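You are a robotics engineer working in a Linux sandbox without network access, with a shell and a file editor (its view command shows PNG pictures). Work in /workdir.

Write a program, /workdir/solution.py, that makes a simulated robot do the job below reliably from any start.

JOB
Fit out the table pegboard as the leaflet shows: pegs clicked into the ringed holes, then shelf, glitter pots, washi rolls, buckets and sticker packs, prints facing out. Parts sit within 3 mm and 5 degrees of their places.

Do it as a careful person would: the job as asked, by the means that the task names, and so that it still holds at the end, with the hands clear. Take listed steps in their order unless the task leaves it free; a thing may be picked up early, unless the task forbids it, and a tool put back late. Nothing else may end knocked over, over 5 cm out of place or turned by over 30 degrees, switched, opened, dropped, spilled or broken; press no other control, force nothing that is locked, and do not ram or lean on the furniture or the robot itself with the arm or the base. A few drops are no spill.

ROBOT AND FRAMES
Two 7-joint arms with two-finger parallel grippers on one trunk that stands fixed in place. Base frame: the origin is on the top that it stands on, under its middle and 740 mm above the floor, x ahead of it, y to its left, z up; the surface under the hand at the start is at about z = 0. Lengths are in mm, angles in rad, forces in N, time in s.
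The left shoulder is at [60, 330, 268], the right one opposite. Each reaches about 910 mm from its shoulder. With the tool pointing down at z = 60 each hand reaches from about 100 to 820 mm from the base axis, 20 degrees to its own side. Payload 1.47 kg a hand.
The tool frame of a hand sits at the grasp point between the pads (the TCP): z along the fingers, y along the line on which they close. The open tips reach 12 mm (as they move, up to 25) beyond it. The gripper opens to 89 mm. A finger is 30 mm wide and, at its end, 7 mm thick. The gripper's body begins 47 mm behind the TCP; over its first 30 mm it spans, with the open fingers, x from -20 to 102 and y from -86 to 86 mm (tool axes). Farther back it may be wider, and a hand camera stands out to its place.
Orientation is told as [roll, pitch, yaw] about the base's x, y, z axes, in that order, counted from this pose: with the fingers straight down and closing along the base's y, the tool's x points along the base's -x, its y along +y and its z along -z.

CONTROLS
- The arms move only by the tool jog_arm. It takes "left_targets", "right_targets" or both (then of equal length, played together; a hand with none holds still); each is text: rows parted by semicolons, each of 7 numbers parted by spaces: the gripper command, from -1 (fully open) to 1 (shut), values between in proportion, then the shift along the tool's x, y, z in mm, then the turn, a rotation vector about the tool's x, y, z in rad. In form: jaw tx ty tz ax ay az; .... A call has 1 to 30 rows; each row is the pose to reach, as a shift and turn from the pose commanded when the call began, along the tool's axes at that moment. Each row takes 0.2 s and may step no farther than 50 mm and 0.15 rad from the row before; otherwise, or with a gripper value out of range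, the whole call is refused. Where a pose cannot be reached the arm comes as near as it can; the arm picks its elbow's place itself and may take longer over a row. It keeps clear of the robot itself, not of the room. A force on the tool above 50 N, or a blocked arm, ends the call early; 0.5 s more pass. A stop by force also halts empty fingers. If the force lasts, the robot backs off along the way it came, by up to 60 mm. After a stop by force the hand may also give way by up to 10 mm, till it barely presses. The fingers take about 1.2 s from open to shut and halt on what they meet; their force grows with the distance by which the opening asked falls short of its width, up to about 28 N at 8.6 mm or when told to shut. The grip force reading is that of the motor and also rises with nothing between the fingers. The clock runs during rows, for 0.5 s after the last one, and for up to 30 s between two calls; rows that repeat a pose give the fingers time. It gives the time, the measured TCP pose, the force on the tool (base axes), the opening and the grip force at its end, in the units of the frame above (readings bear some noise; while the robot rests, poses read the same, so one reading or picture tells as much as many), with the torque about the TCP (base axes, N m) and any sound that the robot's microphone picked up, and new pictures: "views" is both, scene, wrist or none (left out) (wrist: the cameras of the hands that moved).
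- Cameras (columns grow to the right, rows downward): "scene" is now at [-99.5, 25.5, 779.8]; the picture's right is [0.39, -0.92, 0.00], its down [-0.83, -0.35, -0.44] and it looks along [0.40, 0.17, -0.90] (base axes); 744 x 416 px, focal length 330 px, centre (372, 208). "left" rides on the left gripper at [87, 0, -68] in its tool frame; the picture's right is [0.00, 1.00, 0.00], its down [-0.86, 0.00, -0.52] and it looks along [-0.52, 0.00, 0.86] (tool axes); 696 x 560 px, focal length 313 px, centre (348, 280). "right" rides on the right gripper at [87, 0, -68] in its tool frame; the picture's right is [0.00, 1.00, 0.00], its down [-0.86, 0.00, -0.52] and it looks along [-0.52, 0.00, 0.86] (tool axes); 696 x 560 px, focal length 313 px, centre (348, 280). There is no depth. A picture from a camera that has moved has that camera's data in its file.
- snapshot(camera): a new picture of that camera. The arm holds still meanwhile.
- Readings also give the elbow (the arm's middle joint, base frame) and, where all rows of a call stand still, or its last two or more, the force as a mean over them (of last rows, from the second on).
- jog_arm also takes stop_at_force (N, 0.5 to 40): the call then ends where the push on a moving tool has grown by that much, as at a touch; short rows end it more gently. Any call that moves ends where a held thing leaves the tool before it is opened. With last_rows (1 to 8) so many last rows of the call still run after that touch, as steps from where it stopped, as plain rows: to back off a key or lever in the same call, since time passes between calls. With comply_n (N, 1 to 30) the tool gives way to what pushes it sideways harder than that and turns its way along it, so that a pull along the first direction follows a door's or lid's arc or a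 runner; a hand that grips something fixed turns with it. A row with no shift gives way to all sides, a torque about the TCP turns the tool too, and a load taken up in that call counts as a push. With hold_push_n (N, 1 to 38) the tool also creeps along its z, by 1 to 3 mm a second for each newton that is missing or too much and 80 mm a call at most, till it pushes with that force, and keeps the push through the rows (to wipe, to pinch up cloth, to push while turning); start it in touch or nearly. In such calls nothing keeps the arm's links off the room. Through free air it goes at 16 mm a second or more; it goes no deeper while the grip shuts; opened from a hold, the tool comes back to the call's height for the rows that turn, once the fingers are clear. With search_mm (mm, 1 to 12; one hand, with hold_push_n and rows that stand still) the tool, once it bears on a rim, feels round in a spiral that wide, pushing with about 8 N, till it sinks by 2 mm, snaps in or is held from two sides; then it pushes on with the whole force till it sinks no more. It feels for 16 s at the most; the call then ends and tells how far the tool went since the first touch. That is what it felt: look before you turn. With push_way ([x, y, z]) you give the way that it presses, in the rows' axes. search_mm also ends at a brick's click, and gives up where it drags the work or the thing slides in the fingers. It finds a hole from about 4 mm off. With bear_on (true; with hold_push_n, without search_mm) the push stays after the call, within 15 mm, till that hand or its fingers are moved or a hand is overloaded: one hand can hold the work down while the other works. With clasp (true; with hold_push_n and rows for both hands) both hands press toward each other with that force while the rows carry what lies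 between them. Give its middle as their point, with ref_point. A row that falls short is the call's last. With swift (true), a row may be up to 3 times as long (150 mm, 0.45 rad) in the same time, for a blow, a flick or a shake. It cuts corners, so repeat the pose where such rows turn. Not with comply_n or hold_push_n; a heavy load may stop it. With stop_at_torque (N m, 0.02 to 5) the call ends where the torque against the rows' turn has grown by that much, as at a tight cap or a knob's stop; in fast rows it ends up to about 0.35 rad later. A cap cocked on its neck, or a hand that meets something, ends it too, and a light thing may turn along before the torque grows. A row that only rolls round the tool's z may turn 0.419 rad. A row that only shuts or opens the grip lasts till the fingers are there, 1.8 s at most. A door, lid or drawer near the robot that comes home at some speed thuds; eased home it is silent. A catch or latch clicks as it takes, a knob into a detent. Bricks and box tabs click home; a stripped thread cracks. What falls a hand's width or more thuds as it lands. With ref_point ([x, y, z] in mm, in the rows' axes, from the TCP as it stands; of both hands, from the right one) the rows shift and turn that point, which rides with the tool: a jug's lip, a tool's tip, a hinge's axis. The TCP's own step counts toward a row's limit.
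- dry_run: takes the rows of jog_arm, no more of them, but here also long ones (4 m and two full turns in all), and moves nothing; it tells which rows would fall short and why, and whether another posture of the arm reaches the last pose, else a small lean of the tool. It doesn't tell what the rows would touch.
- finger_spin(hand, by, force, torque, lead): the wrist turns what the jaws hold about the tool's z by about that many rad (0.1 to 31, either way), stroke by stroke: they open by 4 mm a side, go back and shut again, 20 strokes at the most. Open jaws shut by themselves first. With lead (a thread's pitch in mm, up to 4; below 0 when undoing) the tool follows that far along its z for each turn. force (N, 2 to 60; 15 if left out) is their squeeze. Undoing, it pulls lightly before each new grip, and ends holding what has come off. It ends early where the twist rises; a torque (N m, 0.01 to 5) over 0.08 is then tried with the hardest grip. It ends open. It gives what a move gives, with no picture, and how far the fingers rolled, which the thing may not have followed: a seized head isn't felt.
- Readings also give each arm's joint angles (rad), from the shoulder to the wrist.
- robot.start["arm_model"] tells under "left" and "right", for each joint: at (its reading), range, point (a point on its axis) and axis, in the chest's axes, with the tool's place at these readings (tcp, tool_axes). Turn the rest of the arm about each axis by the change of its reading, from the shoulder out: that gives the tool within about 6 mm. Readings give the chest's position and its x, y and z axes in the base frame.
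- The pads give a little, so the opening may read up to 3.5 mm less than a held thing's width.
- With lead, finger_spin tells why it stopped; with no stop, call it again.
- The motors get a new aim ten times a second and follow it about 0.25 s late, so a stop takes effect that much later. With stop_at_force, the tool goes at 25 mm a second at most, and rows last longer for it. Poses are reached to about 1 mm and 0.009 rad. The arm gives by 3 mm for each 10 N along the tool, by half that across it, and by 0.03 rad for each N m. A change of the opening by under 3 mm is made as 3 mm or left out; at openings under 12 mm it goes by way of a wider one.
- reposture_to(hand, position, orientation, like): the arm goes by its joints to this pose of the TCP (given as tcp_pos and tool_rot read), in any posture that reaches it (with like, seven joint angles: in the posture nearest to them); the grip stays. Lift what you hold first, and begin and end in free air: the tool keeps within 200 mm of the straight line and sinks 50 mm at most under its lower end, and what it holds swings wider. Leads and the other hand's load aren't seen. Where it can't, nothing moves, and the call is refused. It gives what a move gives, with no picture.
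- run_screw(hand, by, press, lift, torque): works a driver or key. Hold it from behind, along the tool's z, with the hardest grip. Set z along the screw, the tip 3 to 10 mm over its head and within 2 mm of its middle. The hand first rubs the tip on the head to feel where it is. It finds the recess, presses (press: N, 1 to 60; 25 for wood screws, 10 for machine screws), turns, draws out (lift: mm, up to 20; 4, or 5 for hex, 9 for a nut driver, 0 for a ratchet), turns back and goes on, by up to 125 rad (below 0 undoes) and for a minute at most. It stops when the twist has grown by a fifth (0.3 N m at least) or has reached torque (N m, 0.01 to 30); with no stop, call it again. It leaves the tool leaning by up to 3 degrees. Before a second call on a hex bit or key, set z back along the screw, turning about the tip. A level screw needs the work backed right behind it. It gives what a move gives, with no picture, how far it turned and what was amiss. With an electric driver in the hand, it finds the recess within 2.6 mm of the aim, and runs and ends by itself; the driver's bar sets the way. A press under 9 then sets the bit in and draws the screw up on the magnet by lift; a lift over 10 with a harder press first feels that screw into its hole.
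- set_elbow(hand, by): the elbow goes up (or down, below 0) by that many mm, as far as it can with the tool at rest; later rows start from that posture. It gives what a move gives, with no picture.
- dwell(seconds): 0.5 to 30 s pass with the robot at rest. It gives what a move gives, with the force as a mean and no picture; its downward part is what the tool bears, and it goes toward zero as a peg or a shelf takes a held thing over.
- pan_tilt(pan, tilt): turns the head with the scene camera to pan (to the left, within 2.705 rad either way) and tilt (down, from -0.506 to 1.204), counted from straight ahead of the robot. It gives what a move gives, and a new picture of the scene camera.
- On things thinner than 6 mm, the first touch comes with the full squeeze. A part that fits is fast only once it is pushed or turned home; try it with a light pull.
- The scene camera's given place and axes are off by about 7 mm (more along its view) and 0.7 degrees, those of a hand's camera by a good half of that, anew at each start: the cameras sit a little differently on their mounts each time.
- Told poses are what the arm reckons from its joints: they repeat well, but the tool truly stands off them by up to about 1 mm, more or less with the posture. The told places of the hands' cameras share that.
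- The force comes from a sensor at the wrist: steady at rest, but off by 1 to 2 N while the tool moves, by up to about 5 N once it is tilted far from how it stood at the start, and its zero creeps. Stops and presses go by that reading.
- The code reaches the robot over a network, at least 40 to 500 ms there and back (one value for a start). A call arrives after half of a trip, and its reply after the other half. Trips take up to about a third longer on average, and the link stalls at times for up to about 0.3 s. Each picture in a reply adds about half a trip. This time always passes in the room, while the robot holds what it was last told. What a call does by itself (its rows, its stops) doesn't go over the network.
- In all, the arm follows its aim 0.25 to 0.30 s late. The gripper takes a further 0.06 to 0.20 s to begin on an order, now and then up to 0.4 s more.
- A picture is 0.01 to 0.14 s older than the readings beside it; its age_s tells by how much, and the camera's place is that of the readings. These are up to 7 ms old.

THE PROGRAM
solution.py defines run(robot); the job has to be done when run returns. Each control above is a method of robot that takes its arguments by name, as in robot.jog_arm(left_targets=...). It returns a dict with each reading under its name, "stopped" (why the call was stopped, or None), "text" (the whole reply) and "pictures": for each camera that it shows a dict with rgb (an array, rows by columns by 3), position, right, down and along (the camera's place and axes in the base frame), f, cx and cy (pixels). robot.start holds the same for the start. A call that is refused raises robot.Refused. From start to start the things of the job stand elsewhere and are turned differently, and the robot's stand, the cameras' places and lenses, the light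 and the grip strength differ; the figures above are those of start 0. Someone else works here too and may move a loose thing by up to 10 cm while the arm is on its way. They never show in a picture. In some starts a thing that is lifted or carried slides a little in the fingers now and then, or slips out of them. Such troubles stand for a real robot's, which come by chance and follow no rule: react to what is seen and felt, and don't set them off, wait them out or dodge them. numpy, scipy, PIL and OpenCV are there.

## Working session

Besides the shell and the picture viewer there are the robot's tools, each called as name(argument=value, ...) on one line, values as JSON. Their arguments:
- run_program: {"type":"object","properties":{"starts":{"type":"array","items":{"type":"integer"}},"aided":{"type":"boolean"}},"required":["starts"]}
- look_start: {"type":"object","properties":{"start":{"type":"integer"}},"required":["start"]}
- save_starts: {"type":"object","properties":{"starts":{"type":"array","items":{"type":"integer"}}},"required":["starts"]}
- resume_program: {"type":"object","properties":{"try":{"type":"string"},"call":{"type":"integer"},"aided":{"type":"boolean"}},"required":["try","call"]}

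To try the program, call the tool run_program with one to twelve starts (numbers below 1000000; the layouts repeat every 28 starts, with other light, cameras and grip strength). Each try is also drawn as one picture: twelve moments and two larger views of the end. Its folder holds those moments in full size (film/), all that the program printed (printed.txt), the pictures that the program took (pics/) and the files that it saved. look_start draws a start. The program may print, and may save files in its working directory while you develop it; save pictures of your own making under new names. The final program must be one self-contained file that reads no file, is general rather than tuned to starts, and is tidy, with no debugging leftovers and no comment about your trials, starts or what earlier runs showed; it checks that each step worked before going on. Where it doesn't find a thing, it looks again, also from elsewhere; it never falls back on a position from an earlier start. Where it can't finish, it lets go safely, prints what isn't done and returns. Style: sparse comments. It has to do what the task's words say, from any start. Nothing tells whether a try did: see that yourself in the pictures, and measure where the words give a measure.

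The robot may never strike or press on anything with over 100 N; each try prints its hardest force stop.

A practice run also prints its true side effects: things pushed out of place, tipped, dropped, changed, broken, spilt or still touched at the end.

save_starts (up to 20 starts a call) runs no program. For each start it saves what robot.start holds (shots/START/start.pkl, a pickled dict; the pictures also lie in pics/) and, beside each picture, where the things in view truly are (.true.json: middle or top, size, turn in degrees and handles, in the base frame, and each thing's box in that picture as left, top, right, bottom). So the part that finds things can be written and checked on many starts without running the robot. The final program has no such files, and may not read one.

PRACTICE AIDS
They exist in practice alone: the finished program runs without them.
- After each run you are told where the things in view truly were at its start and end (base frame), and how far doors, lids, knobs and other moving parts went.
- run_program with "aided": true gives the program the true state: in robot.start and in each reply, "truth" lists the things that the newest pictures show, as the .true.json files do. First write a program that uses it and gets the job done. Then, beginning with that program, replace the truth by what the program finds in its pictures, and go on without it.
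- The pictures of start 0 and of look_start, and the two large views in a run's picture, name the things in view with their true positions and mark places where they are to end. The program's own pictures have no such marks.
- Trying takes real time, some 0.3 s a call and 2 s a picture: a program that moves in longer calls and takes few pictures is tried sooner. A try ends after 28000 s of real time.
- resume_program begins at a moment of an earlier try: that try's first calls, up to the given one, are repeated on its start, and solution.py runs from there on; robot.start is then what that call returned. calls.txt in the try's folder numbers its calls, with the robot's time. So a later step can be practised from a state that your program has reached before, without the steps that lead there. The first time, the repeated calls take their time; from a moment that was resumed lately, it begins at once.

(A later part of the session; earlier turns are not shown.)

```bash
cd /workdir && cat parts/80_plan.py
```

```text
# ---------------------------------------------------------------- choosing hands and grasps

Plan = namedtuple("Plan", "cost hand grasp move")
Meeting = namedtuple("Meeting", "cost give take grasp")
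APPROACH, WITHDRAW, MARGIN, BRUSH, LEEWAY = 75.0, 70.0, 0.8, -2.0, 3.0
PASSED_ON = (PEG, SHELF, PACK)
MEETING_POSES = np.array([shift((x, y, 240)) @ spin @ T for x in (300, 370) for y in both(0, 90) for spin in spins(12)
                          for T in (np.eye(4), OVER, ON_SIDE, inv(ON_SIDE), turn(X * np.pi / 2), turn(-X * np.pi / 2))])


def back(T, distance):
    return T @ shift(-distance * Z)


class Planner:
    """Finds how a part gets from where it is to its place: in one hand, by passing it on, or by setting it down."""

    def __init__(self, rig, stock):
        self.rig, self.stock = rig, stock
        self.failed = []

    def parked(self, hand):
        return self.rig.barred(hand, self.rig.joints(hand) if self.rig.parked(hand) else PARK[hand], hand_balls(FULL_OPEN))

    def costs(self, hand, paths):
        """Paths like those that failed come last."""
        costs = np.zeros(len(paths))
        for failed_hand, T in self.failed:
            alike = (norm(paths[:, :, :3, 3] - T[:3, 3], axis=2) < 15) & ((paths[:, :, :3, :3] * T[:3, :3]).sum((2, 3)) > 2.85)
            costs += 2.0 * alike.any(1) * (failed_hand == hand)
        return costs

    def pick_paths(self, part, grasp, pose=None):
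        """Paths that go to a part and lift it, or draw it out from under the board and what hangs on it."""
        kind, pose = part.kind, part.kind.squared(part.pose if pose is None else pose)
        away = kind.lift * (pose[:3, 2] if pose[2, 2] > 0.95 else Z)
        overhead = self.rig.solids["board"] + [solid for other in self.stock.parts if other.hung for solid in self.rig.solids[other.name]]
        if cast(apply(pose, kind.edges[:, :3]), Z, overhead, 4).min() < kind.lift:
            away = 15 * Z - 90 * self.stock.eyes.board[:3, 0]
        return np.array([[back(T, APPROACH), T, shift(away) @ T] for T in pose @ kind.twins @ grasp.pose])

    def place_paths(self, part, grasp):
        board = self.stock.eyes.board[:3, :3]
        tools = self.stock.goal(part) @ part.kind.lean @ part.kind.twins @ grasp.pose
        return np.array([[shift(board @ offset) @ T for offset in part.kind.entry] + [T, back(T, WITHDRAW)] for T in tools])

    def mend_paths(self, part, grasp):
        """Paths that take hold of a part on the board and raise it, or that press on a peg's end."""
        places = self.place_paths(part, grasp)
        if part.kind is PEG:
            return places[:, :2]
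        tools = part.pose @ part.kind.lean @ part.kind.twins @ grasp.pose
        raised = shift(part.kind.entry[-1][2] * Z)
        return np.array([[back(T, APPROACH), T, raised @ T, *place[-3:]] for T, place in zip(tools, places)])

    def move(self, hand, part, grasp, paths, near=None, margin=MARGIN):
        return self.rig.choose(hand, paths, hand_balls(grasp.gape), margin, [part.name], near, self.costs(hand, paths), self.parked(OTHER[hand]))

    def ranked(self, part, paths_of, ways, margin=MARGIN):
        """Of some (cost, hand, grasp), those whose paths may do, the likeliest first."""
        rated = []
        for cost, hand, grasp in ways:
            paths = paths_of(part, grasp)
            guess = self.rig.rate(hand, paths, hand_balls(grasp.gape), margin, [part.name], costs=self.costs(hand, paths))[1].min()
            rated.append((cost + guess, hand, grasp))
        return sorted((way for way in rated if np.isfinite(way[0])), key=lambda way: way[0])

    def plans(self, part, paths_of, ways, count, margin=MARGIN):
        """So many of them that do, each with its move."""
        plans = (Plan(cost, hand, grasp, self.move(hand, part, grasp, paths_of(part, grasp), None, margin))
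                 for cost, hand, grasp in self.ranked(part, paths_of, ways, margin))
        return itertools.islice((plan for plan in plans if plan.move), count)

    @staticmethod
    def ways(grasps):
        return [(grasp.cost, hand, grasp) for hand in HANDS for grasp in grasps]

    def placers(self, part):
        return self.ranked(part, self.place_paths, self.ways(part.kind.grasps))

    def placing(self, hand, part, grasp, near=None):
        return self.move(hand, part, grasp, self.place_paths(part, grasp), near) if grasp.cost < MAKESHIFT else None

    def mending(self, part):
        plans = self.plans(part, self.mend_paths, self.ways(PRESSES if part.kind is PEG else part.kind.grasps), 4)
        return min(plans, key=lambda plan: plan.move.cost + plan.grasp.cost, default=None)

    def direct(self, part, pose, placers):
        best = None
        for guess, hand, grasp, pick in self.plans(part, partial(self.pick_paths, pose=pose), placers, 12):
            if best and guess > best.cost - 0.3:
                break
            place = self.placing(hand, part, grasp, pick.last)
            if place and (best is None or pick.cost + place.cost + grasp.cost < best.cost):
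                best = Plan(pick.cost + place.cost + grasp.cost, hand, grasp, pick)
        return best

    def meeting(self, hand, part, grasp, placers):
        """Where and how the other hand can take the part over."""
        rig, taker, pairs = self.rig, OTHER[hand], []

        def swept(T, grasp):
            return [placed(back(T, d), hand_balls(grasp.gape if d else grasp.width)) for d in (0, 0.1, 28, 60)]

        held = swept(grasp.pose, grasp)
        for cost, _, wanted in (way for way in placers if way[1] == taker):
            for T in part.kind.twins @ wanted.pose:
                taking = swept(T, wanted)
                room = min(ball_gap(np.vstack(held), taking[0]), ball_gap(held[0], np.vstack(taking)))
                if room > 4:
                    pairs.append((cost + max(14 - room, 0) / 5, wanted._replace(pose=T)))
        holding = np.vstack([hand_balls(grasp.gape), placed(inv(grasp.pose), part.kind.load)])
        for cost, wanted in sorted(pairs, key=lambda pair: pair[0])[:6]:
            tools = {hand: MEETING_POSES @ grasp.pose, taker: MEETING_POSES @ wanted.pose}
            awkward = sum(norm(T[:, :3, 3] - 247 * T[:, :3, 2] - SHOULDER[h], axis=1) / 200 + 2 * np.maximum(T[:, 2, 2] + 0.2, 0) for h, T in tools.items())
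            easy = np.argsort(awkward + 0.8 * (MEETING_POSES[:, 2, 2] < 0.9))[:60]
            gives = np.array([[T, back(T, WITHDRAW)] for T in tools[hand][easy]])
            takes = np.array([[back(T, APPROACH), T] for T in tools[taker][easy]])
            guess = (rig.rate(hand, gives, holding, 25, [part.name], costs=self.costs(hand, gives))[1]
                     + rig.rate(taker, takes, hand_balls(wanted.gape), 25, [part.name], costs=self.costs(taker, takes))[1])
            for n in np.argsort(guess)[:min(4, np.isfinite(guess).sum())]:
                give = rig.choose(hand, gives[n:n + 1], holding, 25, [part.name], other=self.parked(taker))
                take = give and rig.choose(taker, takes[n:n + 1], hand_balls(wanted.gape), 25, [part.name],
                                           other=rig.barred(hand, give.first, NO_LOAD))
                if take and self.placing(taker, part, wanted, take.last):
                    return Meeting(cost + give.cost + take.cost, give, take, wanted)
        return None

    def onward(self, part, pose, placers):
        """A pick from which the part goes to its place without being set down."""
        plan = self.direct(part, pose, placers)
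        if plan or part.kind not in PASSED_ON:
            return plan
        takers = {hand for _, hand, _ in placers}
        givers = [way for way in self.ways(part.kind.grasps + part.kind.pinches * (part.kind is PACK)) if OTHER[way[1]] in takers]
        plans = self.plans(part, partial(self.pick_paths, pose=pose), givers, 8)
        return next((plan for plan in plans if self.meeting(plan.hand, part, plan.grasp, placers)), None)

    def staging(self, hand, part, grasp, placers=None):
        """A move that sets the part down on a free spot; with placers, on one from which it can go on."""
        stock, kind = self.stock, part.kind
        rests = [shift(LEEWAY * Z) @ rest for rest in kind.stands]
        rests = [rest for rest in rests if clearance(placed(rest @ kind.twins @ grasp.pose, hand_balls(grasp.gape)), [TABLE]).max() > 0.4]
        if not rests:
            return None
        spots = stock.spots(30)
        spots = spots[(spots[:, 0] > 150) & (spots[:, 0] < stock.eyes.board[0, 3] - 130)]
        spots[:, 2] = stock.floor(spots)
        poses = np.array([shift(spot) @ rest for spot in spots for rest in rests])
        room = clearance(placed(poses, kind.load), self.rig.room(("floors", part.name)))
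        far = np.max([norm(poses[:, :2, 3] - SHOULDER[h][:2], axis=1) for h in HANDS], 0)
        order = np.argsort(far / 100 + np.maximum(55 - room, 0) / 12 + 1.5 * (poses[:, 2, 2] < 0.9) + 1e3 * (room < 14))[:(room >= 14).sum()]
        dead_ends = 0
        for _ in range(40):
            if not len(order) or dead_ends > 6:
                break
            pose = poses[order[0]]
            put = self.move(hand, part, grasp, self.pick_paths(part, grasp, pose)[:, ::-1])
            if put and (placers is None or self.onward(part, shift(-LEEWAY * Z) @ pose, placers)):
                return put
            alike = (norm(poses[order, :3, 3] - pose[:3, 3], axis=1) < 70) & ((poses[order, :3, :3] * pose[:3, :3]).sum((1, 2)) > 2.6)
            order, dead_ends = order[~alike], dead_ends + bool(put)
        return None

    def relay(self, hand, part, grasp, placers):
        """A meeting or a move to a free spot, for a part that this hand can't place."""
        ways = [partial(self.staging, hand, part, grasp, placers), partial(self.meeting, hand, part, grasp, placers)]
        return next(filter(None, (way() for way in (ways[::-1] if part.kind in PASSED_ON else ways))), None)

    def fetching(self, part):
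        """How to pick the part up; at a pinch the fingers may brush its neighbours."""
        placers = self.placers(part)
        plan = self.onward(part, part.pose, placers)
        if plan or not placers:
            return plan
        for margin in (MARGIN, BRUSH):
            for plan in self.plans(part, self.pick_paths, self.ways(part.kind.grasps + part.kind.pinches), 4, margin):
                if self.relay(plan.hand, part, plan.grasp, placers):
                    return plan
        return None
```

```bash
cd /workdir && cat parts/90_job.py
```

```text
# ---------------------------------------------------------------- the job

Hold = namedtuple("Hold", "hand part grasp")
STEADY = np.array([1.5, 0.8, 1.5, 0.01, 0.02, 0.01])
SLIDING = np.array([4, 0.5, 4, 0.012, 0.12, 0.012])
HANGING = np.array([4, 1.5, 1.5, 0.05, 0.05, 0.07])
TOUCH, SQUEEZE, CLICK, PRESS = 6.0, 12.0, 18.0, 26.0
PECKS = np.vstack([0 * Z, 1.6 * ring_of(6), 3.0 * ring_of(12)])
THREADS = [0 * Y, 2.5 * Y, -2.5 * Y, 2.5 * Z, -2.5 * Z]


class Job:
    def __init__(self, robot):
        self.rig = Rig(robot)
        self.eyes = Eyes(self.rig)
        self.stock = Stock(self.rig, self.eyes)
        self.planner = Planner(self.rig, self.stock)
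        self.hold = None

    # ---- holding

    def keep(self, hand, part, grasp):
        self.hold = Hold(hand, part, grasp)
        self.rig.load[hand] = placed(inv(grasp.pose), part.kind.load)
        part.socket, part.hung, part.fallen = None, False, False
        self.stock.note(part, None)

    def held_pose(self):
        return self.rig.tool(self.hold.hand) @ inv(self.hold.grasp.pose)

    def grips(self, hand, grasp):
        return max(grasp.width - 4.5, 0.8) < self.rig.opening(hand) < grasp.width + 3.5

    def assure(self):
        if not self.grips(self.hold.hand, self.hold.grasp):
            raise Trouble("it slipped out of the fingers")

    def let_go(self):
        self.assure()
        hand, part, grasp = self.hold
        self.stock.note(part, self.held_pose())
        self.rig.jog(hand, opening=grasp.gape, rest=3)
        self.hold, self.rig.load[hand] = None, NO_LOAD

    def lose(self, part, position):
        part.last_seen, part.socket, part.doubted = position, None, []
        part.fallen, part.hung, part.done = True, False, False
        self.stock.note(part, None)

    def recover(self):
        """After a trouble: a part that has left the fingers is on its place, if it was near, or else on the table."""
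        self.rig.call("dwell", seconds=1.0)
        if self.hold and not self.grips(self.hold.hand, self.hold.grasp):
            (hand, part, _), pose = self.hold, self.held_pose()
            self.hold, self.rig.load[hand] = None, NO_LOAD
            self.lose(part, pose[:3, 3])
            if gap(pose, self.stock.goal(part))[0] < 45:
                part.hung, part.fallen = True, False
                self.stock.note(part, self.stock.goal(part))

    # ---- going up to things

    def fail(self, hand, T, why):
        self.planner.failed.append((hand, T))
        raise Trouble(why)

    def approach(self, move, opening=None, alone=True):
        if alone:
            self.rig.make_way(move.hand)
        if opening is not None:
            self.rig.jog(move.hand, opening=opening)
        try:
            self.rig.travel(move.hand, move.first, move.path[0])
        except Trouble as trouble:
            self.fail(move.hand, move.path[0], str(trouble))

    def clear_for(self, hand, part, grasp, path, margin=-0.5):
        """Makes sure that the hand can go along a path, if need be by parking the other."""
        rig, balls = self.rig, hand_balls(grasp.gape)
        if rig.hand_room(line(path), balls, [part.name]).min() < margin:
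            raise Trouble("the way to it is not clear")
        if not rig.can_follow(hand, path, balls):
            rig.park(OTHER[hand])
        if not rig.can_follow(hand, path, balls):
            self.fail(hand, path[0], "the arm can't follow")

    def feel(self, hand, path, force=TOUCH):
        """Goes along a path and tells whether something stopped it; the last bit is a move of its own, which makes it exact."""
        *way, before, end = [self.rig.tool(hand), *path]
        nearly = blend(end, before, min(4 / (gap(before, end)[0] + 0.1), 0.5))
        legs = [*way, before, nearly][1:], [end]
        return any(self.rig.jog(hand, leg, step=12, rest=1, stop_at_force=force) for leg in legs) or gap(self.rig.tool(hand), end)[0] > 3

    def seize(self, hand, grasp, before, at):
        rig = self.rig
        if not self.feel(hand, [blend(at, before, 0.66), at]) or gap(rig.tool(hand), at)[0] < 3:
            rig.jog(hand, opening=grasp.width - SQUEEZE, rest=3)
            if self.grips(hand, grasp):
                return
        rig.jog(hand, opening=grasp.gape, rest=2)
        rig.jog(hand, [before], step=15)
        self.fail(hand, at, "the fingers missed it")

    # ---- looking at the work

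    def watch(self, hand, part, pose, twice=True):
        """Views of a part at the fingers by this hand and the other; and what takes true poses to those this arm tells."""
        solids = self.rig.room(("floors", "surroundings", part.name))
        points = apply(pose, part.kind.edges[::len(part.kind.edges) // 12, :3])
        views = [self.eyes.view(hand), twice and self.eyes.look_across(hand, points, solids)]
        views = list(filter(None, views))
        errors = [self.eyes.anchor(view, self.stock.hiders(part) + part.kind.at(pose)) for view in views]
        return views, errors[0]

    def measure(self, views, error):
        """Finds how the part lies in the fingers."""
        self.assure()
        hand, part, grasp = self.hold
        tool, swing = inv(error) @ self.rig.tool(hand), 1 if part.misses or part.kind in (PEG, SHELF, PACK) else 0.25
        spreads = STEADY, SLIDING * (1, 1, 1, 1, swing, 1), SLIDING * (3, 1, 3, 1, 2 * swing, 1)
        pose = retrace(part.kind, part.colour, tool @ inv(grasp.pose), views, spreads, tool, self.stock.hiders())
        self.keep(hand, part, grasp._replace(pose=inv(pose) @ tool))

    def slid(self, view, error):
        hand, part, grasp = self.hold
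        tool = inv(error) @ self.rig.tool(hand)
        pose = fit(part.kind, tool @ inv(grasp.pose), [view], SLIDING / 8, tool, (1.5, 1, 0.8))
        likely, other = relocate(part.kind, part.colour, pose, [view], SLIDING, tool)
        distance, angle = gap(part.kind.aligned(other, pose), pose)
        return distance > 2.5 or angle > 3 * DEG or likely > likeness(part.kind, part.colour, pose[None], [view])[0] + 0.08

    def examine(self):
        """Looks at the held part, a peg only where in doubt; returns what takes true poses to those that the arm tells."""
        hand, part, _ = self.hold
        if part.kind is PEG and not part.misses:
            (view,), error = self.watch(hand, part, self.held_pose(), False)
            if not self.slid(view, error):
                return error
        views, error = self.watch(hand, part, self.held_pose())
        self.measure(views, error)
        if part.kind is POT:
            shelf, hiders = self.stock.shelf, self.stock.hiders(self.stock.shelf) + POT.at(self.held_pose())
            seen = fit(SHELF, shelf.pose, views, (1, 1, 0.3, 0.004, 0.004, 0.004), shelf.pose, (2, 1.2, 0.8), hiders)
            self.stock.note(shelf, seen)
        return error

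    def check(self, part, views):
        """Finds a part on the board and judges whether it is in its place; False where it is not to be seen."""
        stock, goal = self.stock, self.stock.goal(part)
        likely, pose = relocate(part.kind, part.colour, part.pose, views, HANGING, self.eyes.board, stock.hiders(part))
        part.done = False
        if likely < part.kind.sure - 0.15:
            return False
        stock.note(part, part.kind.aligned(pose, goal))
        miss, angle = (part.pose - goal)[:3, 3] @ self.eyes.board[:3, :3], gap(part.pose, goal)[1]
        limits, turned = ((4, 4, 3), 6) if part.kind is POT else ((1.6, 3, 3), 3.2) if part.mends < 2 else ((2.6, 3, 3), 4.6)
        part.done, part.trouble = (abs(miss) < limits).all() and angle < turned * DEG, "it is off its place"
        return True

    # ---- the steps

    def pick(self, part, plan):
        rig, stock, hand, grasp = self.rig, self.stock, plan.hand, plan.grasp
        self.approach(plan.move, grasp.gape)
        views = list(filter(None, [self.eyes.view(hand), part.socket is None and self.eyes.look_beside(hand)]))
        if not stock.confirm(part, views):
            stock.doubt(part)
            stock.seek(part)
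            raise Trouble("it was not where it had been")
        stock.review(views, part.fallen)
        before, at, lifted = path = self.planner.pick_paths(part, grasp)[plan.move.index]
        self.clear_for(hand, part, grasp, path, BRUSH - 1 if part.fallen else -0.5)
        stock.doubt(part)
        self.seize(hand, grasp, before, at)
        self.keep(hand, part, grasp)
        if rig.jog(hand, [blend(at, lifted, 0.3)], step=4) or rig.jog(hand, [lifted], step=15):
            raise Trouble(rig.now["stopped"])

    def place(self, move):
        hand, part, _ = self.hold
        self.approach(move)
        path = self.examine() @ self.planner.place_paths(part, self.hold.grasp)[move.index]
        distance, angle = gap(path[0], self.rig.tool(hand))
        if distance < 12 and angle < 8 * DEG:
            self.put_on(path)

    def put_on(self, path):
        rig, (hand, part, grasp) = self.rig, self.hold
        self.clear_for(hand, part, grasp, path)
        clicks = rig.clicks
        {PEG: self.seat, POT: self.peck}.get(part.kind, self.thread)(hand, *path[:-1])
        self.let_go()
        self.stock.note(part, self.stock.goal(part))
        part.hung = True
        rig.jog(hand, [back(rig.tool(hand), WITHDRAW)], step=12)
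        if part.kind is PEG:
            part.done, part.trouble = rig.clicks > clicks, "it has not clicked in"
        else:
            self.check(part, self.watch(hand, part, part.pose)[0])

    def back_out(self, hand, path, why):
        self.assure()
        self.hold.part.misses += 1
        self.rig.jog(hand, path, step=8)
        raise Trouble(why)

    def seat(self, hand, before, goal):
        rig, inward, clicks = self.rig, self.eyes.board[:3, 0], self.rig.clicks
        self.feel(hand, [before, shift(-inward * 21) @ goal])
        self.assure()
        rig.jog(hand, rest=3, hold_push_n=CLICK, search_mm=4, push_way=(inward @ goal[:3, :3]).tolist())
        if rig.clicks == clicks:
            part = self.hold.part
            part.misses += 1
            error = self.examine()
            short = (inv(error) @ self.held_pose() - self.stock.goal(part))[:3, 3] @ self.eyes.board[:3, :3]
            if short[0] < -11 or norm(short[1:]) > 4:
                self.back_out(hand, [shift(-inward * 30) @ rig.tool(hand)], "the hole was not found")

    def peck(self, hand, *path):
        """Tries spots round the goal till the pot sinks into its recess."""
        rig, (*entry, goal), heights = self.rig, path, []

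        def lower(offset):
            aim, raised = shift(offset) @ goal, shift(10 * Z) @ rig.tool(hand)
            rig.jog(hand, [raised, shift((raised - aim)[2, 3] * Z) @ aim], step=4, rest=1)
            rig.jog(hand, [shift(-4 * Z) @ aim], step=2, rest=1, stop_at_force=2.5)
            self.assure()
            return (rig.tool(hand) - goal)[2, 3]

        for offset in PECKS if not self.feel(hand, entry) else ():
            heights.append(lower(offset))
            if heights[0] < 2.5 or heights[-1] < max(heights) - 7:
                return
            if heights[-1] > min(heights) + 7 and lower(PECKS[np.argmin(heights)]) < max(heights) - 7:
                return
        self.back_out(hand, [shift(20 * Z) @ rig.tool(hand)], "the recess was not found")

    def thread(self, hand, *path):
        """Takes the part in over its peg and lowers it."""
        *entry, goal = path
        for offset in THREADS:
            way = [shift(self.eyes.board[:3, :3] @ offset) @ T for T in entry]
            if not self.feel(hand, way):
                self.feel(hand, [goal], 4)
                return
            self.assure()
            self.rig.jog(hand, way[:1], step=8)
        self.back_out(hand, entry[:1], "it does not go over the peg")

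    def press(self, part, plan):
        """Pushes a peg home with the shut fingers."""
        rig, hand, inward, clicks = self.rig, plan.hand, self.eyes.board[:3, 0], self.rig.clicks
        self.approach(plan.move, 0)
        before, home = self.watch(hand, part, part.pose, False)[1] @ plan.move.path
        part.mends += 1
        touched = self.feel(hand, [before, shift(inward * 4) @ home])
        if touched:
            rig.jog(hand, rest=15, hold_push_n=PRESS + 3 * min(part.mends, 3), push_way=(inward @ home[:3, :3]).tolist())
            part.done = rig.clicks > clicks or part.mends > 1 and (rig.tool(hand) - home)[:3, 3] @ inward > -2
        rig.jog(hand, [before], step=12)
        if not touched:
            self.lose(part, part.pose[:3, 3])

    def mend(self, part, plan):
        """Looks closely at a part on the board, and sets it right where it is off."""
        hand, grasp = plan.hand, plan.grasp
        self.approach(plan.move, grasp.gape)
        views, error = self.watch(hand, part, part.pose)
        if not self.check(part, views):
            return self.lose(part, part.pose[:3, 3])
        if not part.done:
            part.mends += 1
            before, at, raised, *_ = path = error @ self.planner.mend_paths(part, grasp)[plan.move.index]
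            self.clear_for(hand, part, grasp, path)
            self.seize(hand, grasp, before, at)
            self.keep(hand, part, grasp)
            self.feel(hand, [raised])
            self.put_on(self.examine() @ self.planner.place_paths(part, self.hold.grasp)[plan.move.index][-3:])

    def hand_over(self, meeting):
        rig, (giver, part, _) = self.rig, self.hold
        taker = OTHER[giver]
        self.approach(meeting.give)
        self.approach(meeting.take, meeting.grasp.gape, alone=False)
        self.measure([self.eyes.view(hand) for hand in HANDS], np.eye(4))
        at = self.held_pose() @ meeting.grasp.pose
        self.seize(taker, meeting.grasp, back(at, APPROACH), at)
        rig.jog(giver, opening=self.hold.grasp.gape, rest=3)
        rig.load[giver] = NO_LOAD
        self.keep(taker, part, meeting.grasp)
        rig.jog(giver, [back(rig.tool(giver), WITHDRAW)], step=15)

    def set_down(self, move):
        hand, part, grasp = self.hold
        self.approach(move)
        at = self.examine() @ move.path[1] @ inv(grasp.pose) @ self.hold.grasp.pose
        self.feel(hand, [shift(30 * Z) @ at, shift(-(LEEWAY + 4) * Z) @ at], 4)
        self.let_go()
        part.fallen = True
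        self.rig.jog(hand, [back(self.rig.tool(hand), APPROACH)], step=15)

    def carry_on(self):
        planner, (hand, part, grasp) = self.planner, self.hold
        move = planner.placing(hand, part, grasp)
        if move:
            return self.place(move)
        move = planner.relay(hand, part, grasp, planner.placers(part)) or planner.staging(hand, part, grasp)
        if not move:
            raise Trouble("no way to take it on")
        return (self.hand_over if isinstance(move, Meeting) else self.set_down)(move)

    def advance(self, part):
        """Takes the part one step nearer to its place."""
        if self.hold:
            return self.carry_on()
        if part.pose is None:
            return self.stock.seek(part)
        plan = self.planner.mending(part) if part.hung else self.planner.fetching(part)
        if not plan and not part.hung:
            self.stock.seek(part)
        if not plan:
            raise Trouble("the hands can't get at it")
        return (self.pick if not part.hung else self.press if part.kind is PEG else self.mend)(part, plan)

    def put_away(self):
        """Frees the hand: the part goes on a free spot, or else straight down."""
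        for careful in (True, True, False):
            if self.hold is None:
                return
            try:
                move = careful and self.planner.staging(*self.hold)
                if move:
                    self.set_down(move)
                elif not careful:
                    hand, height = self.hold.hand, self.held_pose()[2, 3]
                    self.feel(hand, [shift(-height * Z) @ self.rig.tool(hand)])
                    self.hold.part.fallen = True
                    self.let_go()
                    self.rig.jog(hand, [shift(height * Z) @ self.rig.tool(hand)])
            except Trouble:
                self.recover()

    def work_on(self, part):
        enough = min(part.troubles + 5, 12)
        for _ in range(16):
            if part.done or part.troubles >= enough:
                break
            try:
                self.advance(part)
            except Trouble as trouble:
                part.troubles, part.trouble = part.troubles + 1, str(trouble)
                self.recover()
        self.put_away()

    def fit_out(self):
        for kind in (PEG, SHELF, POT, ROLL, BUCKET, PACK):
            for part in self.stock.of(kind) * 2:
                if all(need.hung for need in part.needs):
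                    self.work_on(part)

    def inspect(self):
        """Looks over both halves of the board; what seems amiss is no longer taken as done."""
        stock, eyes = self.stock, self.eyes
        for column in (1, 5):
            target = apply(eyes.board, hole(column, 1.4) - 30 * X)
            views = list(filter(None, (eyes.look_from(target, (24, 12, 38), 330, (a, a - 15, a + 15)) for a in (150, 210))))
            for view in views:
                eyes.anchor(view, stock.hiders())
            for part in stock.parts:
                if views and part.done and part.kind is not PEG and abs(part.pose[1, 3] - target[1]) < 2 * PITCH:
                    part.mends = max(part.mends, 2)
                    self.check(part, views)


def run(robot):
    job = Job(robot)
    try:
        job.stock.survey()
        job.fit_out()
        job.inspect()
        job.fit_out()
        for hand in HANDS:
            job.rig.make_way(hand)
    except Trouble as trouble:
        print(f"Stopped: {trouble}.")
    for part in job.stock.parts:
        if not part.done:
            print(f"Not done: {part.name} ({part.trouble}).")
```

```bash
cd /workdir && for f in dev/common.py dev/j.py dev/short.py dev/drop.py tmp/ed.py tmp/st.py tmp/dr.py tmp/la.py tmp/pv.py tmp/lg.sh tmp/h2.py tmp/f2.py tmp/ep.py build.sh; do echo "=== $f"; cat $f; done; ls runs | tail -5; ls runs/026* | head -20
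```

```text
=== dev/common.py

# ================= dev helpers
import time as _time, pickle as _pickle
np.set_printoptions(suppress=True, precision=2, linewidth=170)
def truth(rig, name, near=None):
    ts = [t for t in rig.truths if name in t['name']]
    return ts if near is None else min(ts, key=lambda t: norm(np.array(t['centre']) - near))
LOG=open('log.txt','w')
_call = Rig.call
def _logged(self, control, **a):
    try:
        r = _call(self, control, **a)
    except Trouble as e:
        LOG.write(f'!! {e} {a}\n'); raise
    if 'truth' in r and r['truth']:
        self.truths = r['truth']['things'] if isinstance(r['truth'], dict) else r['truth']
    self.calls = getattr(self, 'calls', 0) + 1
    notes=[l for l in r.get('text','').split('\n') if not l.startswith(('time','left_','right_','chest','head pan','truth','left joints','right joints')) and l.strip()]
    LOG.write(f"#{self.calls} {control} { {k:(v if 'targets' not in k else v.count(';')+1) for k,v in a.items()} } t={r.get('time')} {notes} "+' '.join(f"{h[0]}:{r[h+'_tcp_pos']} F{r[h+'_contact_force']} w{r[h+'_opening']} q{r[h+'_joint angles']}" for h in HANDS if 'time' in r and (h==a.get('hand') or h+'_targets' in a))+'\n'); LOG.flush()
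    h = a.get('hand') or ('left' if 'left_targets' in a else 'right' if 'right_targets' in a else None)
    if h and VERBOSE and 'time' in r:
        extra = {k: v for k, v in r.items() if k not in self.robot.start and k not in ('truth', 'pictures') and 'allow a turn' not in k}
        dq = np.round(abs(self.joints(h) - a['like']).max(), 2) if 'like' in a else ''
        print(f"   #{self.calls} {r['time']:.0f}s {control[:4]} {h[0]} {r[h+'_tcp_pos']} F{r[h+'_contact_force']} w{r[h+'_opening']} g{r[h+'_grasp_force']} {dq} {r['stopped'] or ''} {extra or ''}")
    return r
Rig.call = _logged
VERBOSE = True
SHOTS=[]
_view=Eyes.view
def _kept(self,camera,picture=None):
    v=_view(self,camera,picture); r=self.rig
    v.n=len(SHOTS)
    SHOTS.append(dict(camera=camera,told=v.told,f=v.f,centre=v.centre,now={k:x for k,x in r.now.items() if k not in('pictures','truth','text')},truth=getattr(r,'truths',None),call=getattr(r,'calls',0),tag=TAG[0]))
    return v
TAG=['']
Eyes.view=_kept
def dump(eyes,**more): _pickle.dump(dict(shots=SHOTS,mount=eyes.mount,white=eyes.white,board=eyes.board,told=eyes.told,**more),open('shots.pkl','wb'))


_expect=Rig.expect
def _exp(self,hand,T):
    try: _expect(self,hand,T)
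    except Trouble as e:
        print('   !!',e,np.round(gap(self.tool(hand),T),3),'call',self.calls)
        raise
Rig.expect=_exp
Rig.calls=0
=== dev/j.py
VERBOSE=False
import traceback as _tb, os as _os
def true_of(rig,part,near):
    key={PEG:'peg',POT:str(part.colour)+' glitter',ROLL:str(part.colour)+' dotted',BUCKET:str(part.colour)+' mini',PACK:part.name.split()[0]+' sticker',SHELF:'shelf'}.get(part.kind,'zzz')
    ts=[t for t in getattr(rig,'truths',[]) if key in t['name']]
    return min(ts,key=lambda t:norm(np.array(t['centre'])-near[:3,3])) if ts else None
def vs(rig,part,pose):
    if pose is None: return 'nopose'
    t=true_of(rig,part,pose)
    return 'no truth' if not t else '-' if part.kind is PEG and norm(pose[:3,3]-t['centre'])>25 else f"est-true {(pose[:3,3]-t['centre']).round(1)} yaw {t['yaw']:.0f} tilt {t['tilt']}"
def say(*a):
    LOG.write('>>> '+' '.join(map(str,a))+'\n'); LOG.flush()
ATTRS=('pose','last_seen','socket','fallen','hung','done','misses','mends','searches','troubles','doubted')
def state(job):
    s=job.stock
    return dict(calls=job.rig.calls,mount=dict(job.eyes.mount),white=dict(job.eyes.white),sightings=list(job.eyes.sightings),board=job.eyes.board,told=job.eyes.told,asked=dict(job.rig.asked),
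        failed=list(job.planner.failed),things=[{a:getattr(t,a) for a in ATTRS} for t in [*s.trays,*s.parts]],
        hold=job.hold and (job.hold.hand,job.hold.part.name,tuple(job.hold.grasp)))
STATES={}
def restore(job,st):
    s=job.stock; e=job.eyes; e.mount=st['mount']; e.white=st['white']; e.told=st['told']; e.sightings=st['sightings']; e.put_board(st['board']); job.rig.asked=st['asked']; job.planner.failed=st['failed']
    for t,d in zip([*s.trays,*s.parts],st['things']): t.__dict__.update(d)
    for t,d in zip([*s.trays,*s.parts],st['things']): s.note(t,d['pose'])
    if st['hold']: job.keep(st['hold'][0],[p for p in s.parts if p.name==st['hold'][1]][0],Grasp(*st['hold'][2]))
def wrap_method(cls,name,after=None,before=None):
    f=getattr(cls,name)
    def g(self,*a,**k):
        b=before(self,*a,**k) if before else None
        r=f(self,*a,**k)
        if after: after(self,b,r,*a,**k)
        return r
    setattr(cls,name,g)
def six(T): return np.r_[T[:3,3],rotvec_of(T)/DEG].round(1)
def mark(views,**k):
    for v in views: SHOTS[v.n].setdefault('marks',[]).append({**k,'views':[u.n for u in views],'poses':[u.pose for u in views]})
def vn(views): return 'v'+','.join(f'{v.n}{v.camera[0]}' for v in views)
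LAST=[0]
_relocate=relocate
def relocate(*a,**k):
    r=_relocate(*a,**k); LAST[0]=r[0]; return r
_locate=locate
def locate(*a,**k):
    r=_locate(*a,**k); LAST[0]=r[0][0] if r else 0; return r
def lk(j,p,pose,v): return likeness(p.kind,p.colour,pose[None],v,True,j.stock.hiders(p))[0]
wrap_method(Stock,'confirm',before=lambda s,p,v:p.pose,after=lambda s,b,r,p,v:(say(f'  confirm {vn(v)} {r} L{LAST[0]:.2f} moved',(p.pose[:3,3]-b[:3,3]).round(1),vs(s.rig,p,p.pose)),mark(v,what='confirm',name=p.name,pose=p.pose,prior=b)))
wrap_method(Stock,'find',before=lambda s,t,*a:t.pose,after=lambda s,b,r,t,v,*a:(say(f'  find {t.name} {vn(v)} {r} L{LAST[0]:.2f}',None if t.pose is None else six(t.pose),'was',None if b is None else b[:3,3].round(),vs(s.rig,t,t.pose)),r and mark(v,what='find',name=t.name,pose=t.pose)))
wrap_method(Stock,'seek',before=lambda s,t:say(f'  SEEK {t.name} #{s.rig.calls} fallen {t.fallen} near',t.last_seen))
wrap_method(Job,'measure',before=lambda j,v,e:(j.hold.grasp.pose,inv(e)@j.held_pose()),after=lambda j,b,r,v,e:(say(f'  measure {vn(v)} L{lk(j,j.hold.part,inv(e)@j.held_pose(),v):.2f} slide',six(inv(j.hold.grasp.pose)@b[0])[[0,2,4]] if 0 else np.r_[(inv(j.hold.grasp.pose)-inv(b[0]))[:3,3],rotvec_of(inv(j.hold.grasp.pose)@b[0])/DEG].round(1),'arm',(apply(e,b[1][:3,3])-b[1][:3,3]).round(1),'w',j.rig.opening(j.hold.hand),vs(j.rig,j.hold.part,inv(e)@j.held_pose())),mark(v,what='measure',name=j.hold.part.name,pose=inv(e)@j.held_pose(),prior=b[1],tool=inv(e)@j.rig.tool(j.hold.hand))))
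wrap_method(Job,'slid',after=lambda j,b,r,v,e:(say(f'  slid {vn([v])} {r} L{LAST[0]:.2f} arm',(apply(e,j.held_pose()[:3,3])-j.held_pose()[:3,3]).round(1),vs(j.rig,j.hold.part,inv(e)@j.held_pose())),mark([v],what='slid',name=j.hold.part.name,pose=inv(e)@j.held_pose())))
wrap_method(Job,'peck',before=lambda j,h,*g:j.rig.calls,after=lambda j,b,r,h,*g:say('  peck',(j.rig.calls-b-2)//2,(j.rig.tool(h)[:3,3]-g[-1][:3,3]).round(1),j.rig.force(h)))
wrap_method(Job,'check',before=lambda j,p,v:p.pose,after=lambda j,b,r,p,v:(say(f'  check {p.name} {vn(v)} {r} L{LAST[0]:.2f} done {p.done} off',np.r_[(p.pose-j.stock.goal(p))[:3,3],rotvec_of(p.pose@inv(j.stock.goal(p)))/DEG].round(1),vs(j.rig,p,p.pose)),mark(v,what='check',name=p.name,pose=p.pose,prior=b)))
wrap_method(Job,'feel',after=lambda j,b,r,h,path,*a:r and say(f'  feel stopped #{j.rig.calls}',str(j.rig.now['stopped'])[:70],(j.rig.tool(h)[:3,3]-path[-1][:3,3]).round(1),j.rig.force(h)))
wrap_method(Job,'seat',before=lambda j,*a:j.rig.clicks,after=lambda j,b,r,h,_,g:say('  seat',j.rig.clicks-b,(j.rig.tool(h)[:3,3]-g[:3,3]).round(1),j.rig.force(h)))
wrap_method(Job,'press',after=lambda j,b,r,p,pl:say('  press',p.done,p.hung))
def _adv(j,p):
    STATES[j.rig.calls]=state(j); return _time.process_time()
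wrap_method(Job,'advance',before=_adv)
gi=lambda p,g:next((f'{n}{i}' for n,l in (('g',p.kind.grasps),('p',p.kind.pinches)) for i,x in enumerate(l) if x is g),'?')
def hs(H,l): return f"{l.merit:.2f}"+(f" {l.pose[:3,3].round()} {vs(H.stock.rig,H.part,l.pose)}" if l.merit else '')
wrap_method(Hunt,'search',after=lambda H,b,l,spot,v:say(f'   search {spot[:2].round()} {vn(v)}',hs(H,l)))
wrap_method(Hunt,'verify',after=lambda H,b,r,spot:say(f'   verify {r}',None if H.part.pose is None else six(H.part.pose)))
wrap_method(Hunt,'run',before=lambda H:(_time.process_time(),H.stock.rig.now['time']),after=lambda H,b,r:say(f"   hunt cpu {_time.process_time()-b[0]:.0f} t {H.stock.rig.now['time']-b[1]:.0f} found {H.part.pose is not None}"))
def _poses(s,*a): return {t.name:t.pose for t in (*s.trays,*s.parts) if t.socket is None}
def _rev(s,b,r,v,*a):
    for t in (*s.trays,*s.parts):
        p=b.get(t.name)
        if p is not None and t.pose is not None and gap(p,t.kind.aligned(t.pose,p) if t in s.parts else t.pose)[0]>3: say(f'  review {t.name} {vn(v)} moved',(t.pose-p)[:3,3].round(),vs(s.rig,t,t.pose))
wrap_method(Stock,'review',before=_poses,after=_rev)
for _n in ('pick','mend','press'): wrap_method(Job,_n,before=lambda j,p,pl,_n=_n:say(f"{_n} {p.name} t{j.rig.now['time']:.0f} #{j.rig.calls} {pl.hand} cost {pl.cost:.1f} {gi(p,pl.grasp)}"))
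for _n in ('place','hand_over','set_down'): wrap_method(Job,_n,before=lambda j,m,_n=_n:say(f" {_n} t{j.rig.now['time']:.0f} #{j.rig.calls} cost {m.cost:.1f}"))
_init=Trouble.__init__
def _tr(self,*a):
    _init(self,*a); say('  !trouble',str(a[0])[:150],_tb.extract_stack()[-2].name)
Trouble.__init__=_tr
wrap_method(Job,'recover',before=lambda j:j.hold,after=lambda j,b,r:b and not j.hold and say(f'  DROP {b.part.name} #{j.rig.calls} at',b.part.last_seen.round(),'hung',b.part.hung))
wrap_method(Stock,'survey',after=lambda s,b,r:say('survey',s.rig.now['time'],s.eyes.board[:3,3],[t.name for t in s.missing()]))
wrap_method(Job,'inspect',before=lambda j:say(f"inspect t{j.rig.now['time']:.0f} #{j.rig.calls}"))
JOBS=[]
wrap_method(Job,'__init__',after=lambda j,b,r,robot:JOBS.append(j))
if 'RESUME' in globals():
    def _i(self,rig): self.rig=rig
    Eyes.__init__=_i
    def _s(self):
        job=JOBS[0]; job.rig.calls=RESUME['calls']; job.rig.call('dwell',seconds=0.5); restore(job,RESUME)
        if job.hold: job.work_on(job.hold.part)
    Stock.survey=_s
_run=run
def run(robot):
    try: _run(robot)
    except Exception: print(_tb.format_exc()[-1200:]); say(_tb.format_exc())
    finally:
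        j=JOBS[0]; say('END',j.rig.now['time'],'cpu',round(_time.process_time()),'rss',__import__('resource').getrusage(0).ru_maxrss//1024,'board',j.eyes.board[:3,3].round(1),[p.name for p in j.stock.parts if not p.done]); dump(j.eyes,states=STATES)
wrap_method(Rig,'connect',before=lambda r,*a:_time.process_time(),after=lambda r,b,w,h,g,l:(w is None or _time.process_time()-b>6) and say(f'  connect {h} leeway {l} ok {w is not None} cpu {_time.process_time()-b:.0f}'))
CAP=3600
def _cap(j,p):
    if j.rig.now['time']>CAP: raise RuntimeError('time cap')
wrap_method(Job,'advance',before=_cap)
=== dev/short.py

_R=[None]; DROPS={}; CHOSEN=[]
def _plan(j,b,r,robot):
    _R[0]=R=np.random.default_rng(int(abs(robot.start['pictures']['scene']['f']*1e4+robot.start['pictures']['scene']['position'][0]*1e3))%2**31)
    pick=lambda l:l[R.integers(len(l))]
    parts=[pick(j.stock.of(k)) for k in (ROLL,BUCKET,PACK)]
    if R.random()<.5: parts+=[j.stock.shelf,pick(j.stock.of(POT))]
    pegs=[n for p in parts for n in p.needs if n.kind is PEG]
    CHOSEN.extend(parts+pegs)
    for p in parts+[pick(pegs),pick(pegs)]: DROPS[p.name]=int(R.integers(0,2)) if p.kind in (SHELF,PACK) else 0
    say('DROPS',DROPS)
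wrap_method(Job,'__init__',after=_plan)
_work=Job.work_on
Job.work_on=lambda j,p:_work(j,p) if p in CHOSEN else None
_jog=Rig.jog
def _dropjog(self,hand,path=(),opening=None,step=25.0,rest=0,**o):
    j=JOBS[0]
    if j.hold and j.hold.hand==hand and j.hold.part.name in DROPS and step==STRIDE+5:
        DROPS.pop(j.hold.part.name); k=int(_R[0].random()*len(path))+1; asked=self.asked[hand]
        _jog(self,hand,path[:k],step=step); _jog(self,hand,opening=j.hold.grasp.gape+25,rest=5); _jog(self,hand,opening=asked,rest=5)
        raise Trouble('dev drop')
    return _jog(self,hand,path,opening,step,rest,**o)
Rig.jog=_dropjog
CAP=3300
=== dev/drop.py
_R=[None]; DROPS=set()
def _plan(j,b,r,robot):
    _R[0]=R=np.random.default_rng(int(abs(robot.start['pictures']['scene']['f']*1e4+robot.start['pictures']['scene']['position'][0]*1e3))%2**31)
    for kind,p in ((PEG,1),(SHELF,.5),(POT,.8),(ROLL,.8),(BUCKET,.8),(PACK,.8)):
        parts=j.stock.of(kind)
        if R.random()<p: DROPS.add(parts[R.integers(len(parts))].name)
    say('DROPS',DROPS)
wrap_method(Job,'__init__',after=_plan)
_jog=Rig.jog
def _dropjog(self,hand,path=(),opening=None,step=25.0,rest=0,**o):
    j=JOBS[0]
    if j.hold and j.hold.hand==hand and j.hold.part.name in DROPS and step==STRIDE+5:
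        DROPS.discard(j.hold.part.name); k=int(_R[0].random()*len(path))+1; asked=self.asked[hand]
        _jog(self,hand,path[:k],step=step); _jog(self,hand,opening=j.hold.grasp.gape+25,rest=5); _jog(self,hand,opening=asked,rest=5)
        raise Trouble('dev drop')
    return _jog(self,hand,path,opening,step,rest,**o)
Rig.jog=_dropjog
CAP=4200
=== tmp/ed.py
def sub(f,a,b,n=1):
    s=open(f).read(); assert s.count(a)>=1,(f,a); open(f,'w').write(s.replace(a,b,n))
def between(f,a,b,new):
    s=open(f).read(); i=s.index(a); j=s.index(b,i) if b else len(s); open(f,'w').write(s[:i]+new+s[j:])
G,A,R,H,K,V,E,S,U,P,J=('parts/'+n+'.py' for n in '10_geom 20_arm 30_rig 40_shapes 45_kinds 50_sight 60_eyes 70_stock 75_hunt 80_plan 90_job'.split())
=== tmp/st.py
from dbg import *
def job_at(D,call):
    st=D['states'][max(c for c in D['states'] if c<=call)]
    class R: start=dict([s for s in D['shots'] if s['call']<=max(st['calls'],1)][-1]['now'])
    Eyes.__init__=lambda s,r:setattr(s,'rig',r)
    job=Job(R); s=job.stock; e=job.eyes; e.mount=st['mount']; e.white=st['white']; e.told=st['told']; e.sightings=st['sightings']; e.put_board(st['board']); job.rig.asked=st['asked']
    for t,d in zip([*s.trays,*s.parts],st['things']): t.__dict__.update(d)
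    for t,d in zip([*s.trays,*s.parts],st['things']): s.note(t,d['pose'])
    if st['hold']: job.keep(st['hold'][0],[p for p in s.parts if p.name==st['hold'][1]][0],Grasp(*st['hold'][2]))
    job.planner.failed=list(st['failed']); job.P={p.name:p for p in s.parts}
    return job
def at(run,start,call):
    D=load_run(f'runs/{run}_start{start}'); return D,job_at(D,call)
def set_arms(job,**q):
    for h,v in q.items():
        T=links(h,np.array(v,float))[3]
        job.rig.now={**job.rig.now,h+'_joint angles':list(v),h+'_tcp_pos':T[:3,3].tolist(),h+'_tool_rot':Rotation.from_matrix(T[:3,:3]@LEVEL_TOOL).as_euler('xyz').tolist()}
def nearest(job,hand,q,w):
    B=job.rig.body(hand,np.array(q),hand_balls(w)); return sorted(((round(float(clearance(B,s)),1),n) for n,s in job.rig.solids.items() if s))[:4]
=== tmp/dr.py
# dr.py RUN: one line per drop: where, natural?, found where, picks and troubles till the next part
import sys,glob,re
for d in sorted(glob.glob(f'runs/{sys.argv[1]}_start*')):
    A=open(d+'/log.txt').read().split('\n'); L=[re.sub(r'\s+',' ',l[4:]).replace('[ ','[').strip() for l in A if l.startswith('>>>')]
    for i,l in enumerate(L):
        m=re.search(r'DROP (.*) #(\d+) at \[(.*)\] hung (\w+)',l)
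        if not m: continue
        nat='dev' if any('dev drop' in k for k in L[i-3:i]) else 'NAT'
        ev=[]
        for k in L[i+1:]:
            if k.startswith(('DROP','END','inspect')) or re.match(r'(pick|mend|press) ',k) and m[1] not in k: break
            if k.startswith('verify True'): ev.append('@'+','.join(str(round(float(x))) for x in k[13:-1].split()[:3]))
            elif k.startswith('verify F'): ev.append('x')
            elif k.startswith('pick'): ev.append(k.split()[-1])
            elif k.startswith('mend'): ev.append('mend')
            elif k.startswith('hand_over'): ev.append('H')
            elif k.startswith('set_down'): ev.append('S')
            elif k.startswith('place'): ev.append('P')
            elif k.startswith('!trouble'): ev.append('!'+k.split()[-1])
            elif k.startswith('check '+m[1]) and 'done True' in k or k.startswith('seat 1'): ev.append('OK')
        print(d[-3:],nat,m[1],m[3].replace('.',''),'hung' if m[4]=='True' else '',' '.join(ev)[:130])
=== tmp/la.py
from st import *
for run,start,v in (('026',118,142),('026',121,None),('026',124,None),('024',60,None),('024',69,None)):
    D=load_run(f'runs/{run}_start{start}')
    for i,s in enumerate(D['shots']):
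        for m in s.get('marks',[]):
            if m['what'] in('measure','check') and len(m['views'])==1:
                job=job_at(D,s['call']); job.rig.now=dict(s['now']); h=s['camera']; rig=job.rig; part=job.P[m['name']]; pose=m['pose']
                calls=[]
                def look(move,*a): calls.append(move); return None
                job.eyes.look=look
                _aim=job.eyes.aim
                def aim(hand,target,eyes,costs,**k):
                    w=unit(np.array(eyes)-target)[::3]; print('   ways',[(round(np.degrees(np.arctan2(x[1],x[0]))%360),round(np.degrees(np.arcsin(x[2])))) for x in w][:30]); return _aim(hand,target,eyes,costs,**k)
                job.eyes.aim=aim
                print(run,start,i,m['what'],m['name'],h,rig.tool(h)[:3,3],'z',rig.tool(h)[:3,2],'y',rig.tool(h)[:3,1],'elbow',links(h,rig.joints(h))[1][:3,3])
                job.eyes.look_across(h,apply(pose,part.kind.edges[::len(part.kind.edges)//12,:3]),rig.room(('floors','surroundings',part.name))); print('  ->',calls[0] and calls[0].path[0][:3,3])
=== tmp/pv.py
# pv.py cols scale start:view[:x,y,z] ... raw pictures (brightened), marking a point; env RUN
import sys,os,glob; sys.path.insert(0,'tmp')
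from dbg import *
R=os.environ.get('RUN','026'); ims=[]; C={}
for a in sys.argv[3:]:
    s,v,*ps=a.split(':'); D=C.get(s) or C.setdefault(s,load_run(f'runs/{R}_start{s}')); V=D['view'](int(v))
    im=np.clip(V.rgb*float(os.environ.get('GAIN',1.25)),0,255).astype(np.uint8); cv2.putText(im,f'{s}:{v}',(5,20),0,.7,(255,0,255),2)
    for p in ps:
        uv=V.pixels(apply(inv(V.pose),np.array(p.split(','),float))); cv2.circle(im,tuple(uv.astype(int).tolist()),22,(255,0,255),1)
    ims.append(im)
sheet(ims,int(sys.argv[1]),sc=float(sys.argv[2]))
=== tmp/lg.sh
#!/bin/bash
# lg.sh run start 'from-regex' lines
grep '>>>' runs/$1_start$2/log.txt | cut -c5- | sed -n "/$3/,\$p" | head -${4:-20} | sed -E 's/\[ +/[/g; s/ +/ /g; s/\. /  /g; s/ +/ /g; s/ \]/]/g' | cut -c1-${5:-170}
=== tmp/h2.py
from ep import *
out={}
for n in map(int,sys.argv[2:]):
    e,D,job,part=episode(n); t=time.time(); part.fallen=True; job.stock.note(part,None); part.doubted=[]
    for p in (*job.stock.trays,*job.stock.parts): p.doubted=[]
    H=Hunt(job.stock,part,[D['view'](i) for i in e['views'][:3]]); leads=sorted(H.leads(),reverse=True,key=lambda l:l.merit)
    tr=[np.array(t['centre']) for t in e['truth']]
    d=lambda l:min([norm(l.pose[:3,3]-c) for c in tr]+[999]) if l.merit else 999
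    print(n,e['name'],f'{time.time()-t:.0f}s',' | '.join(f"{l.merit:.2f} d{d(l):.0f}" for l in leads),[(t['centre'],t['tilt']) for t in e['truth']],flush=True)
    good=[l for l in leads if d(l)<6]
    if good: out[n]=good[0].pose
pickle.dump(out,open(f'tmp/fallen_{sys.argv[1]}.pkl','wb'))
import resource; print('rss',resource.getrusage(resource.RUSAGE_SELF).ru_maxrss//1024)
=== tmp/f2.py
from ep import *
F={**pickle.load(open('tmp/fallen_a.pkl','rb')),**pickle.load(open('tmp/fallen_b.pkl','rb'))}
def gname(part,g):
    k=part.kind
    for nm,l in (('g',k.grasps),('p',k.pinches)):
        for i,x in enumerate(l):
            if x is g: return f'{nm}{i}'
for n in map(int,sys.argv[1:]):
    if n not in F: continue
    e,D,job,part=episode(n); t=time.process_time(); part.fallen=True; part.socket=None
    for p in (*job.stock.trays,*job.stock.parts): p.doubted=[]
    for h in HANDS: job.rig.now={**job.rig.now,h+'_joint angles':list(PARK[h])}
    job.stock.note(part,part.kind.squared(F[n])); P=job.planner
    pl=P.fetching(part); t1=time.process_time()-t; how=''
    if pl:
        how='direct' if P.placing(pl.hand,part,pl.grasp) else type(r:=P.relay(pl.hand,part,pl.grasp,P.placers(part))).__name__
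        if how=='Move': how+=str((r.path[1]@inv(pl.grasp.pose))[:3,2:].T.round(1).tolist())
    print(n,e['name'],F[n][:3,3].round(),e['truth'][0]['tilt'],f'{t1:.0f}s',pl and f'{pl.hand} {gname(part,pl.grasp)} {pl.cost:.1f} {how}',flush=True)
=== tmp/ep.py
from dbg import *
ATTRS=None
def job_at(D,call,shot=None):
    st=D['states'][min(c for c in D['states'] if c>=call)]
    class R: start=dict(([s for s in D['shots'] if s['call']<=st['calls']][-1] if shot is None else D['shots'][shot])['now'])
    Eyes.__init__=lambda s,r:setattr(s,'rig',r)
    job=Job(R); s=job.stock; e=job.eyes; e.mount=st['mount']; e.white=st['white']; e.told=st['told']; e.sightings=st['sightings']; e.put_board(st['board']); job.rig.asked=st['asked']
    for t,d in zip([*s.trays,*s.parts],st['things']): t.__dict__.update(d)
    for t,d in zip([*s.trays,*s.parts],st['things']): s.note(t,d['pose'])
    return job
SET=pickle.load(open('tmp/set_025.pkl','rb'))
def episode(n):
    e=SET[n]; D=load_run(e['run']); job=job_at(D,e['call']); part=[p for p in job.stock.parts if p.name==e['name']][0]
    return e,D,job,part
=== build.sh
#!/bin/bash
# build.sh [dev file]: parts -> solution.py (and tmp/lib.py, the plain parts for offline tools)
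cd /workdir; cat parts/*.py > solution.py; cp solution.py tmp/lib.py
if [ -n "$1" ]; then cat dev/common.py "$@" >> solution.py; fi
python3 -m py_compile solution.py
026_start123
026_start124
026_start126
026_start128
026_start133
runs/026_start113:
calls.txt
film
film.png
log.txt
pics
printed.txt
shots.pkl
solution.py

runs/026_start115:
calls.txt
film
film.png
log.txt
pics
printed.txt
shots.pkl
solution.py
```

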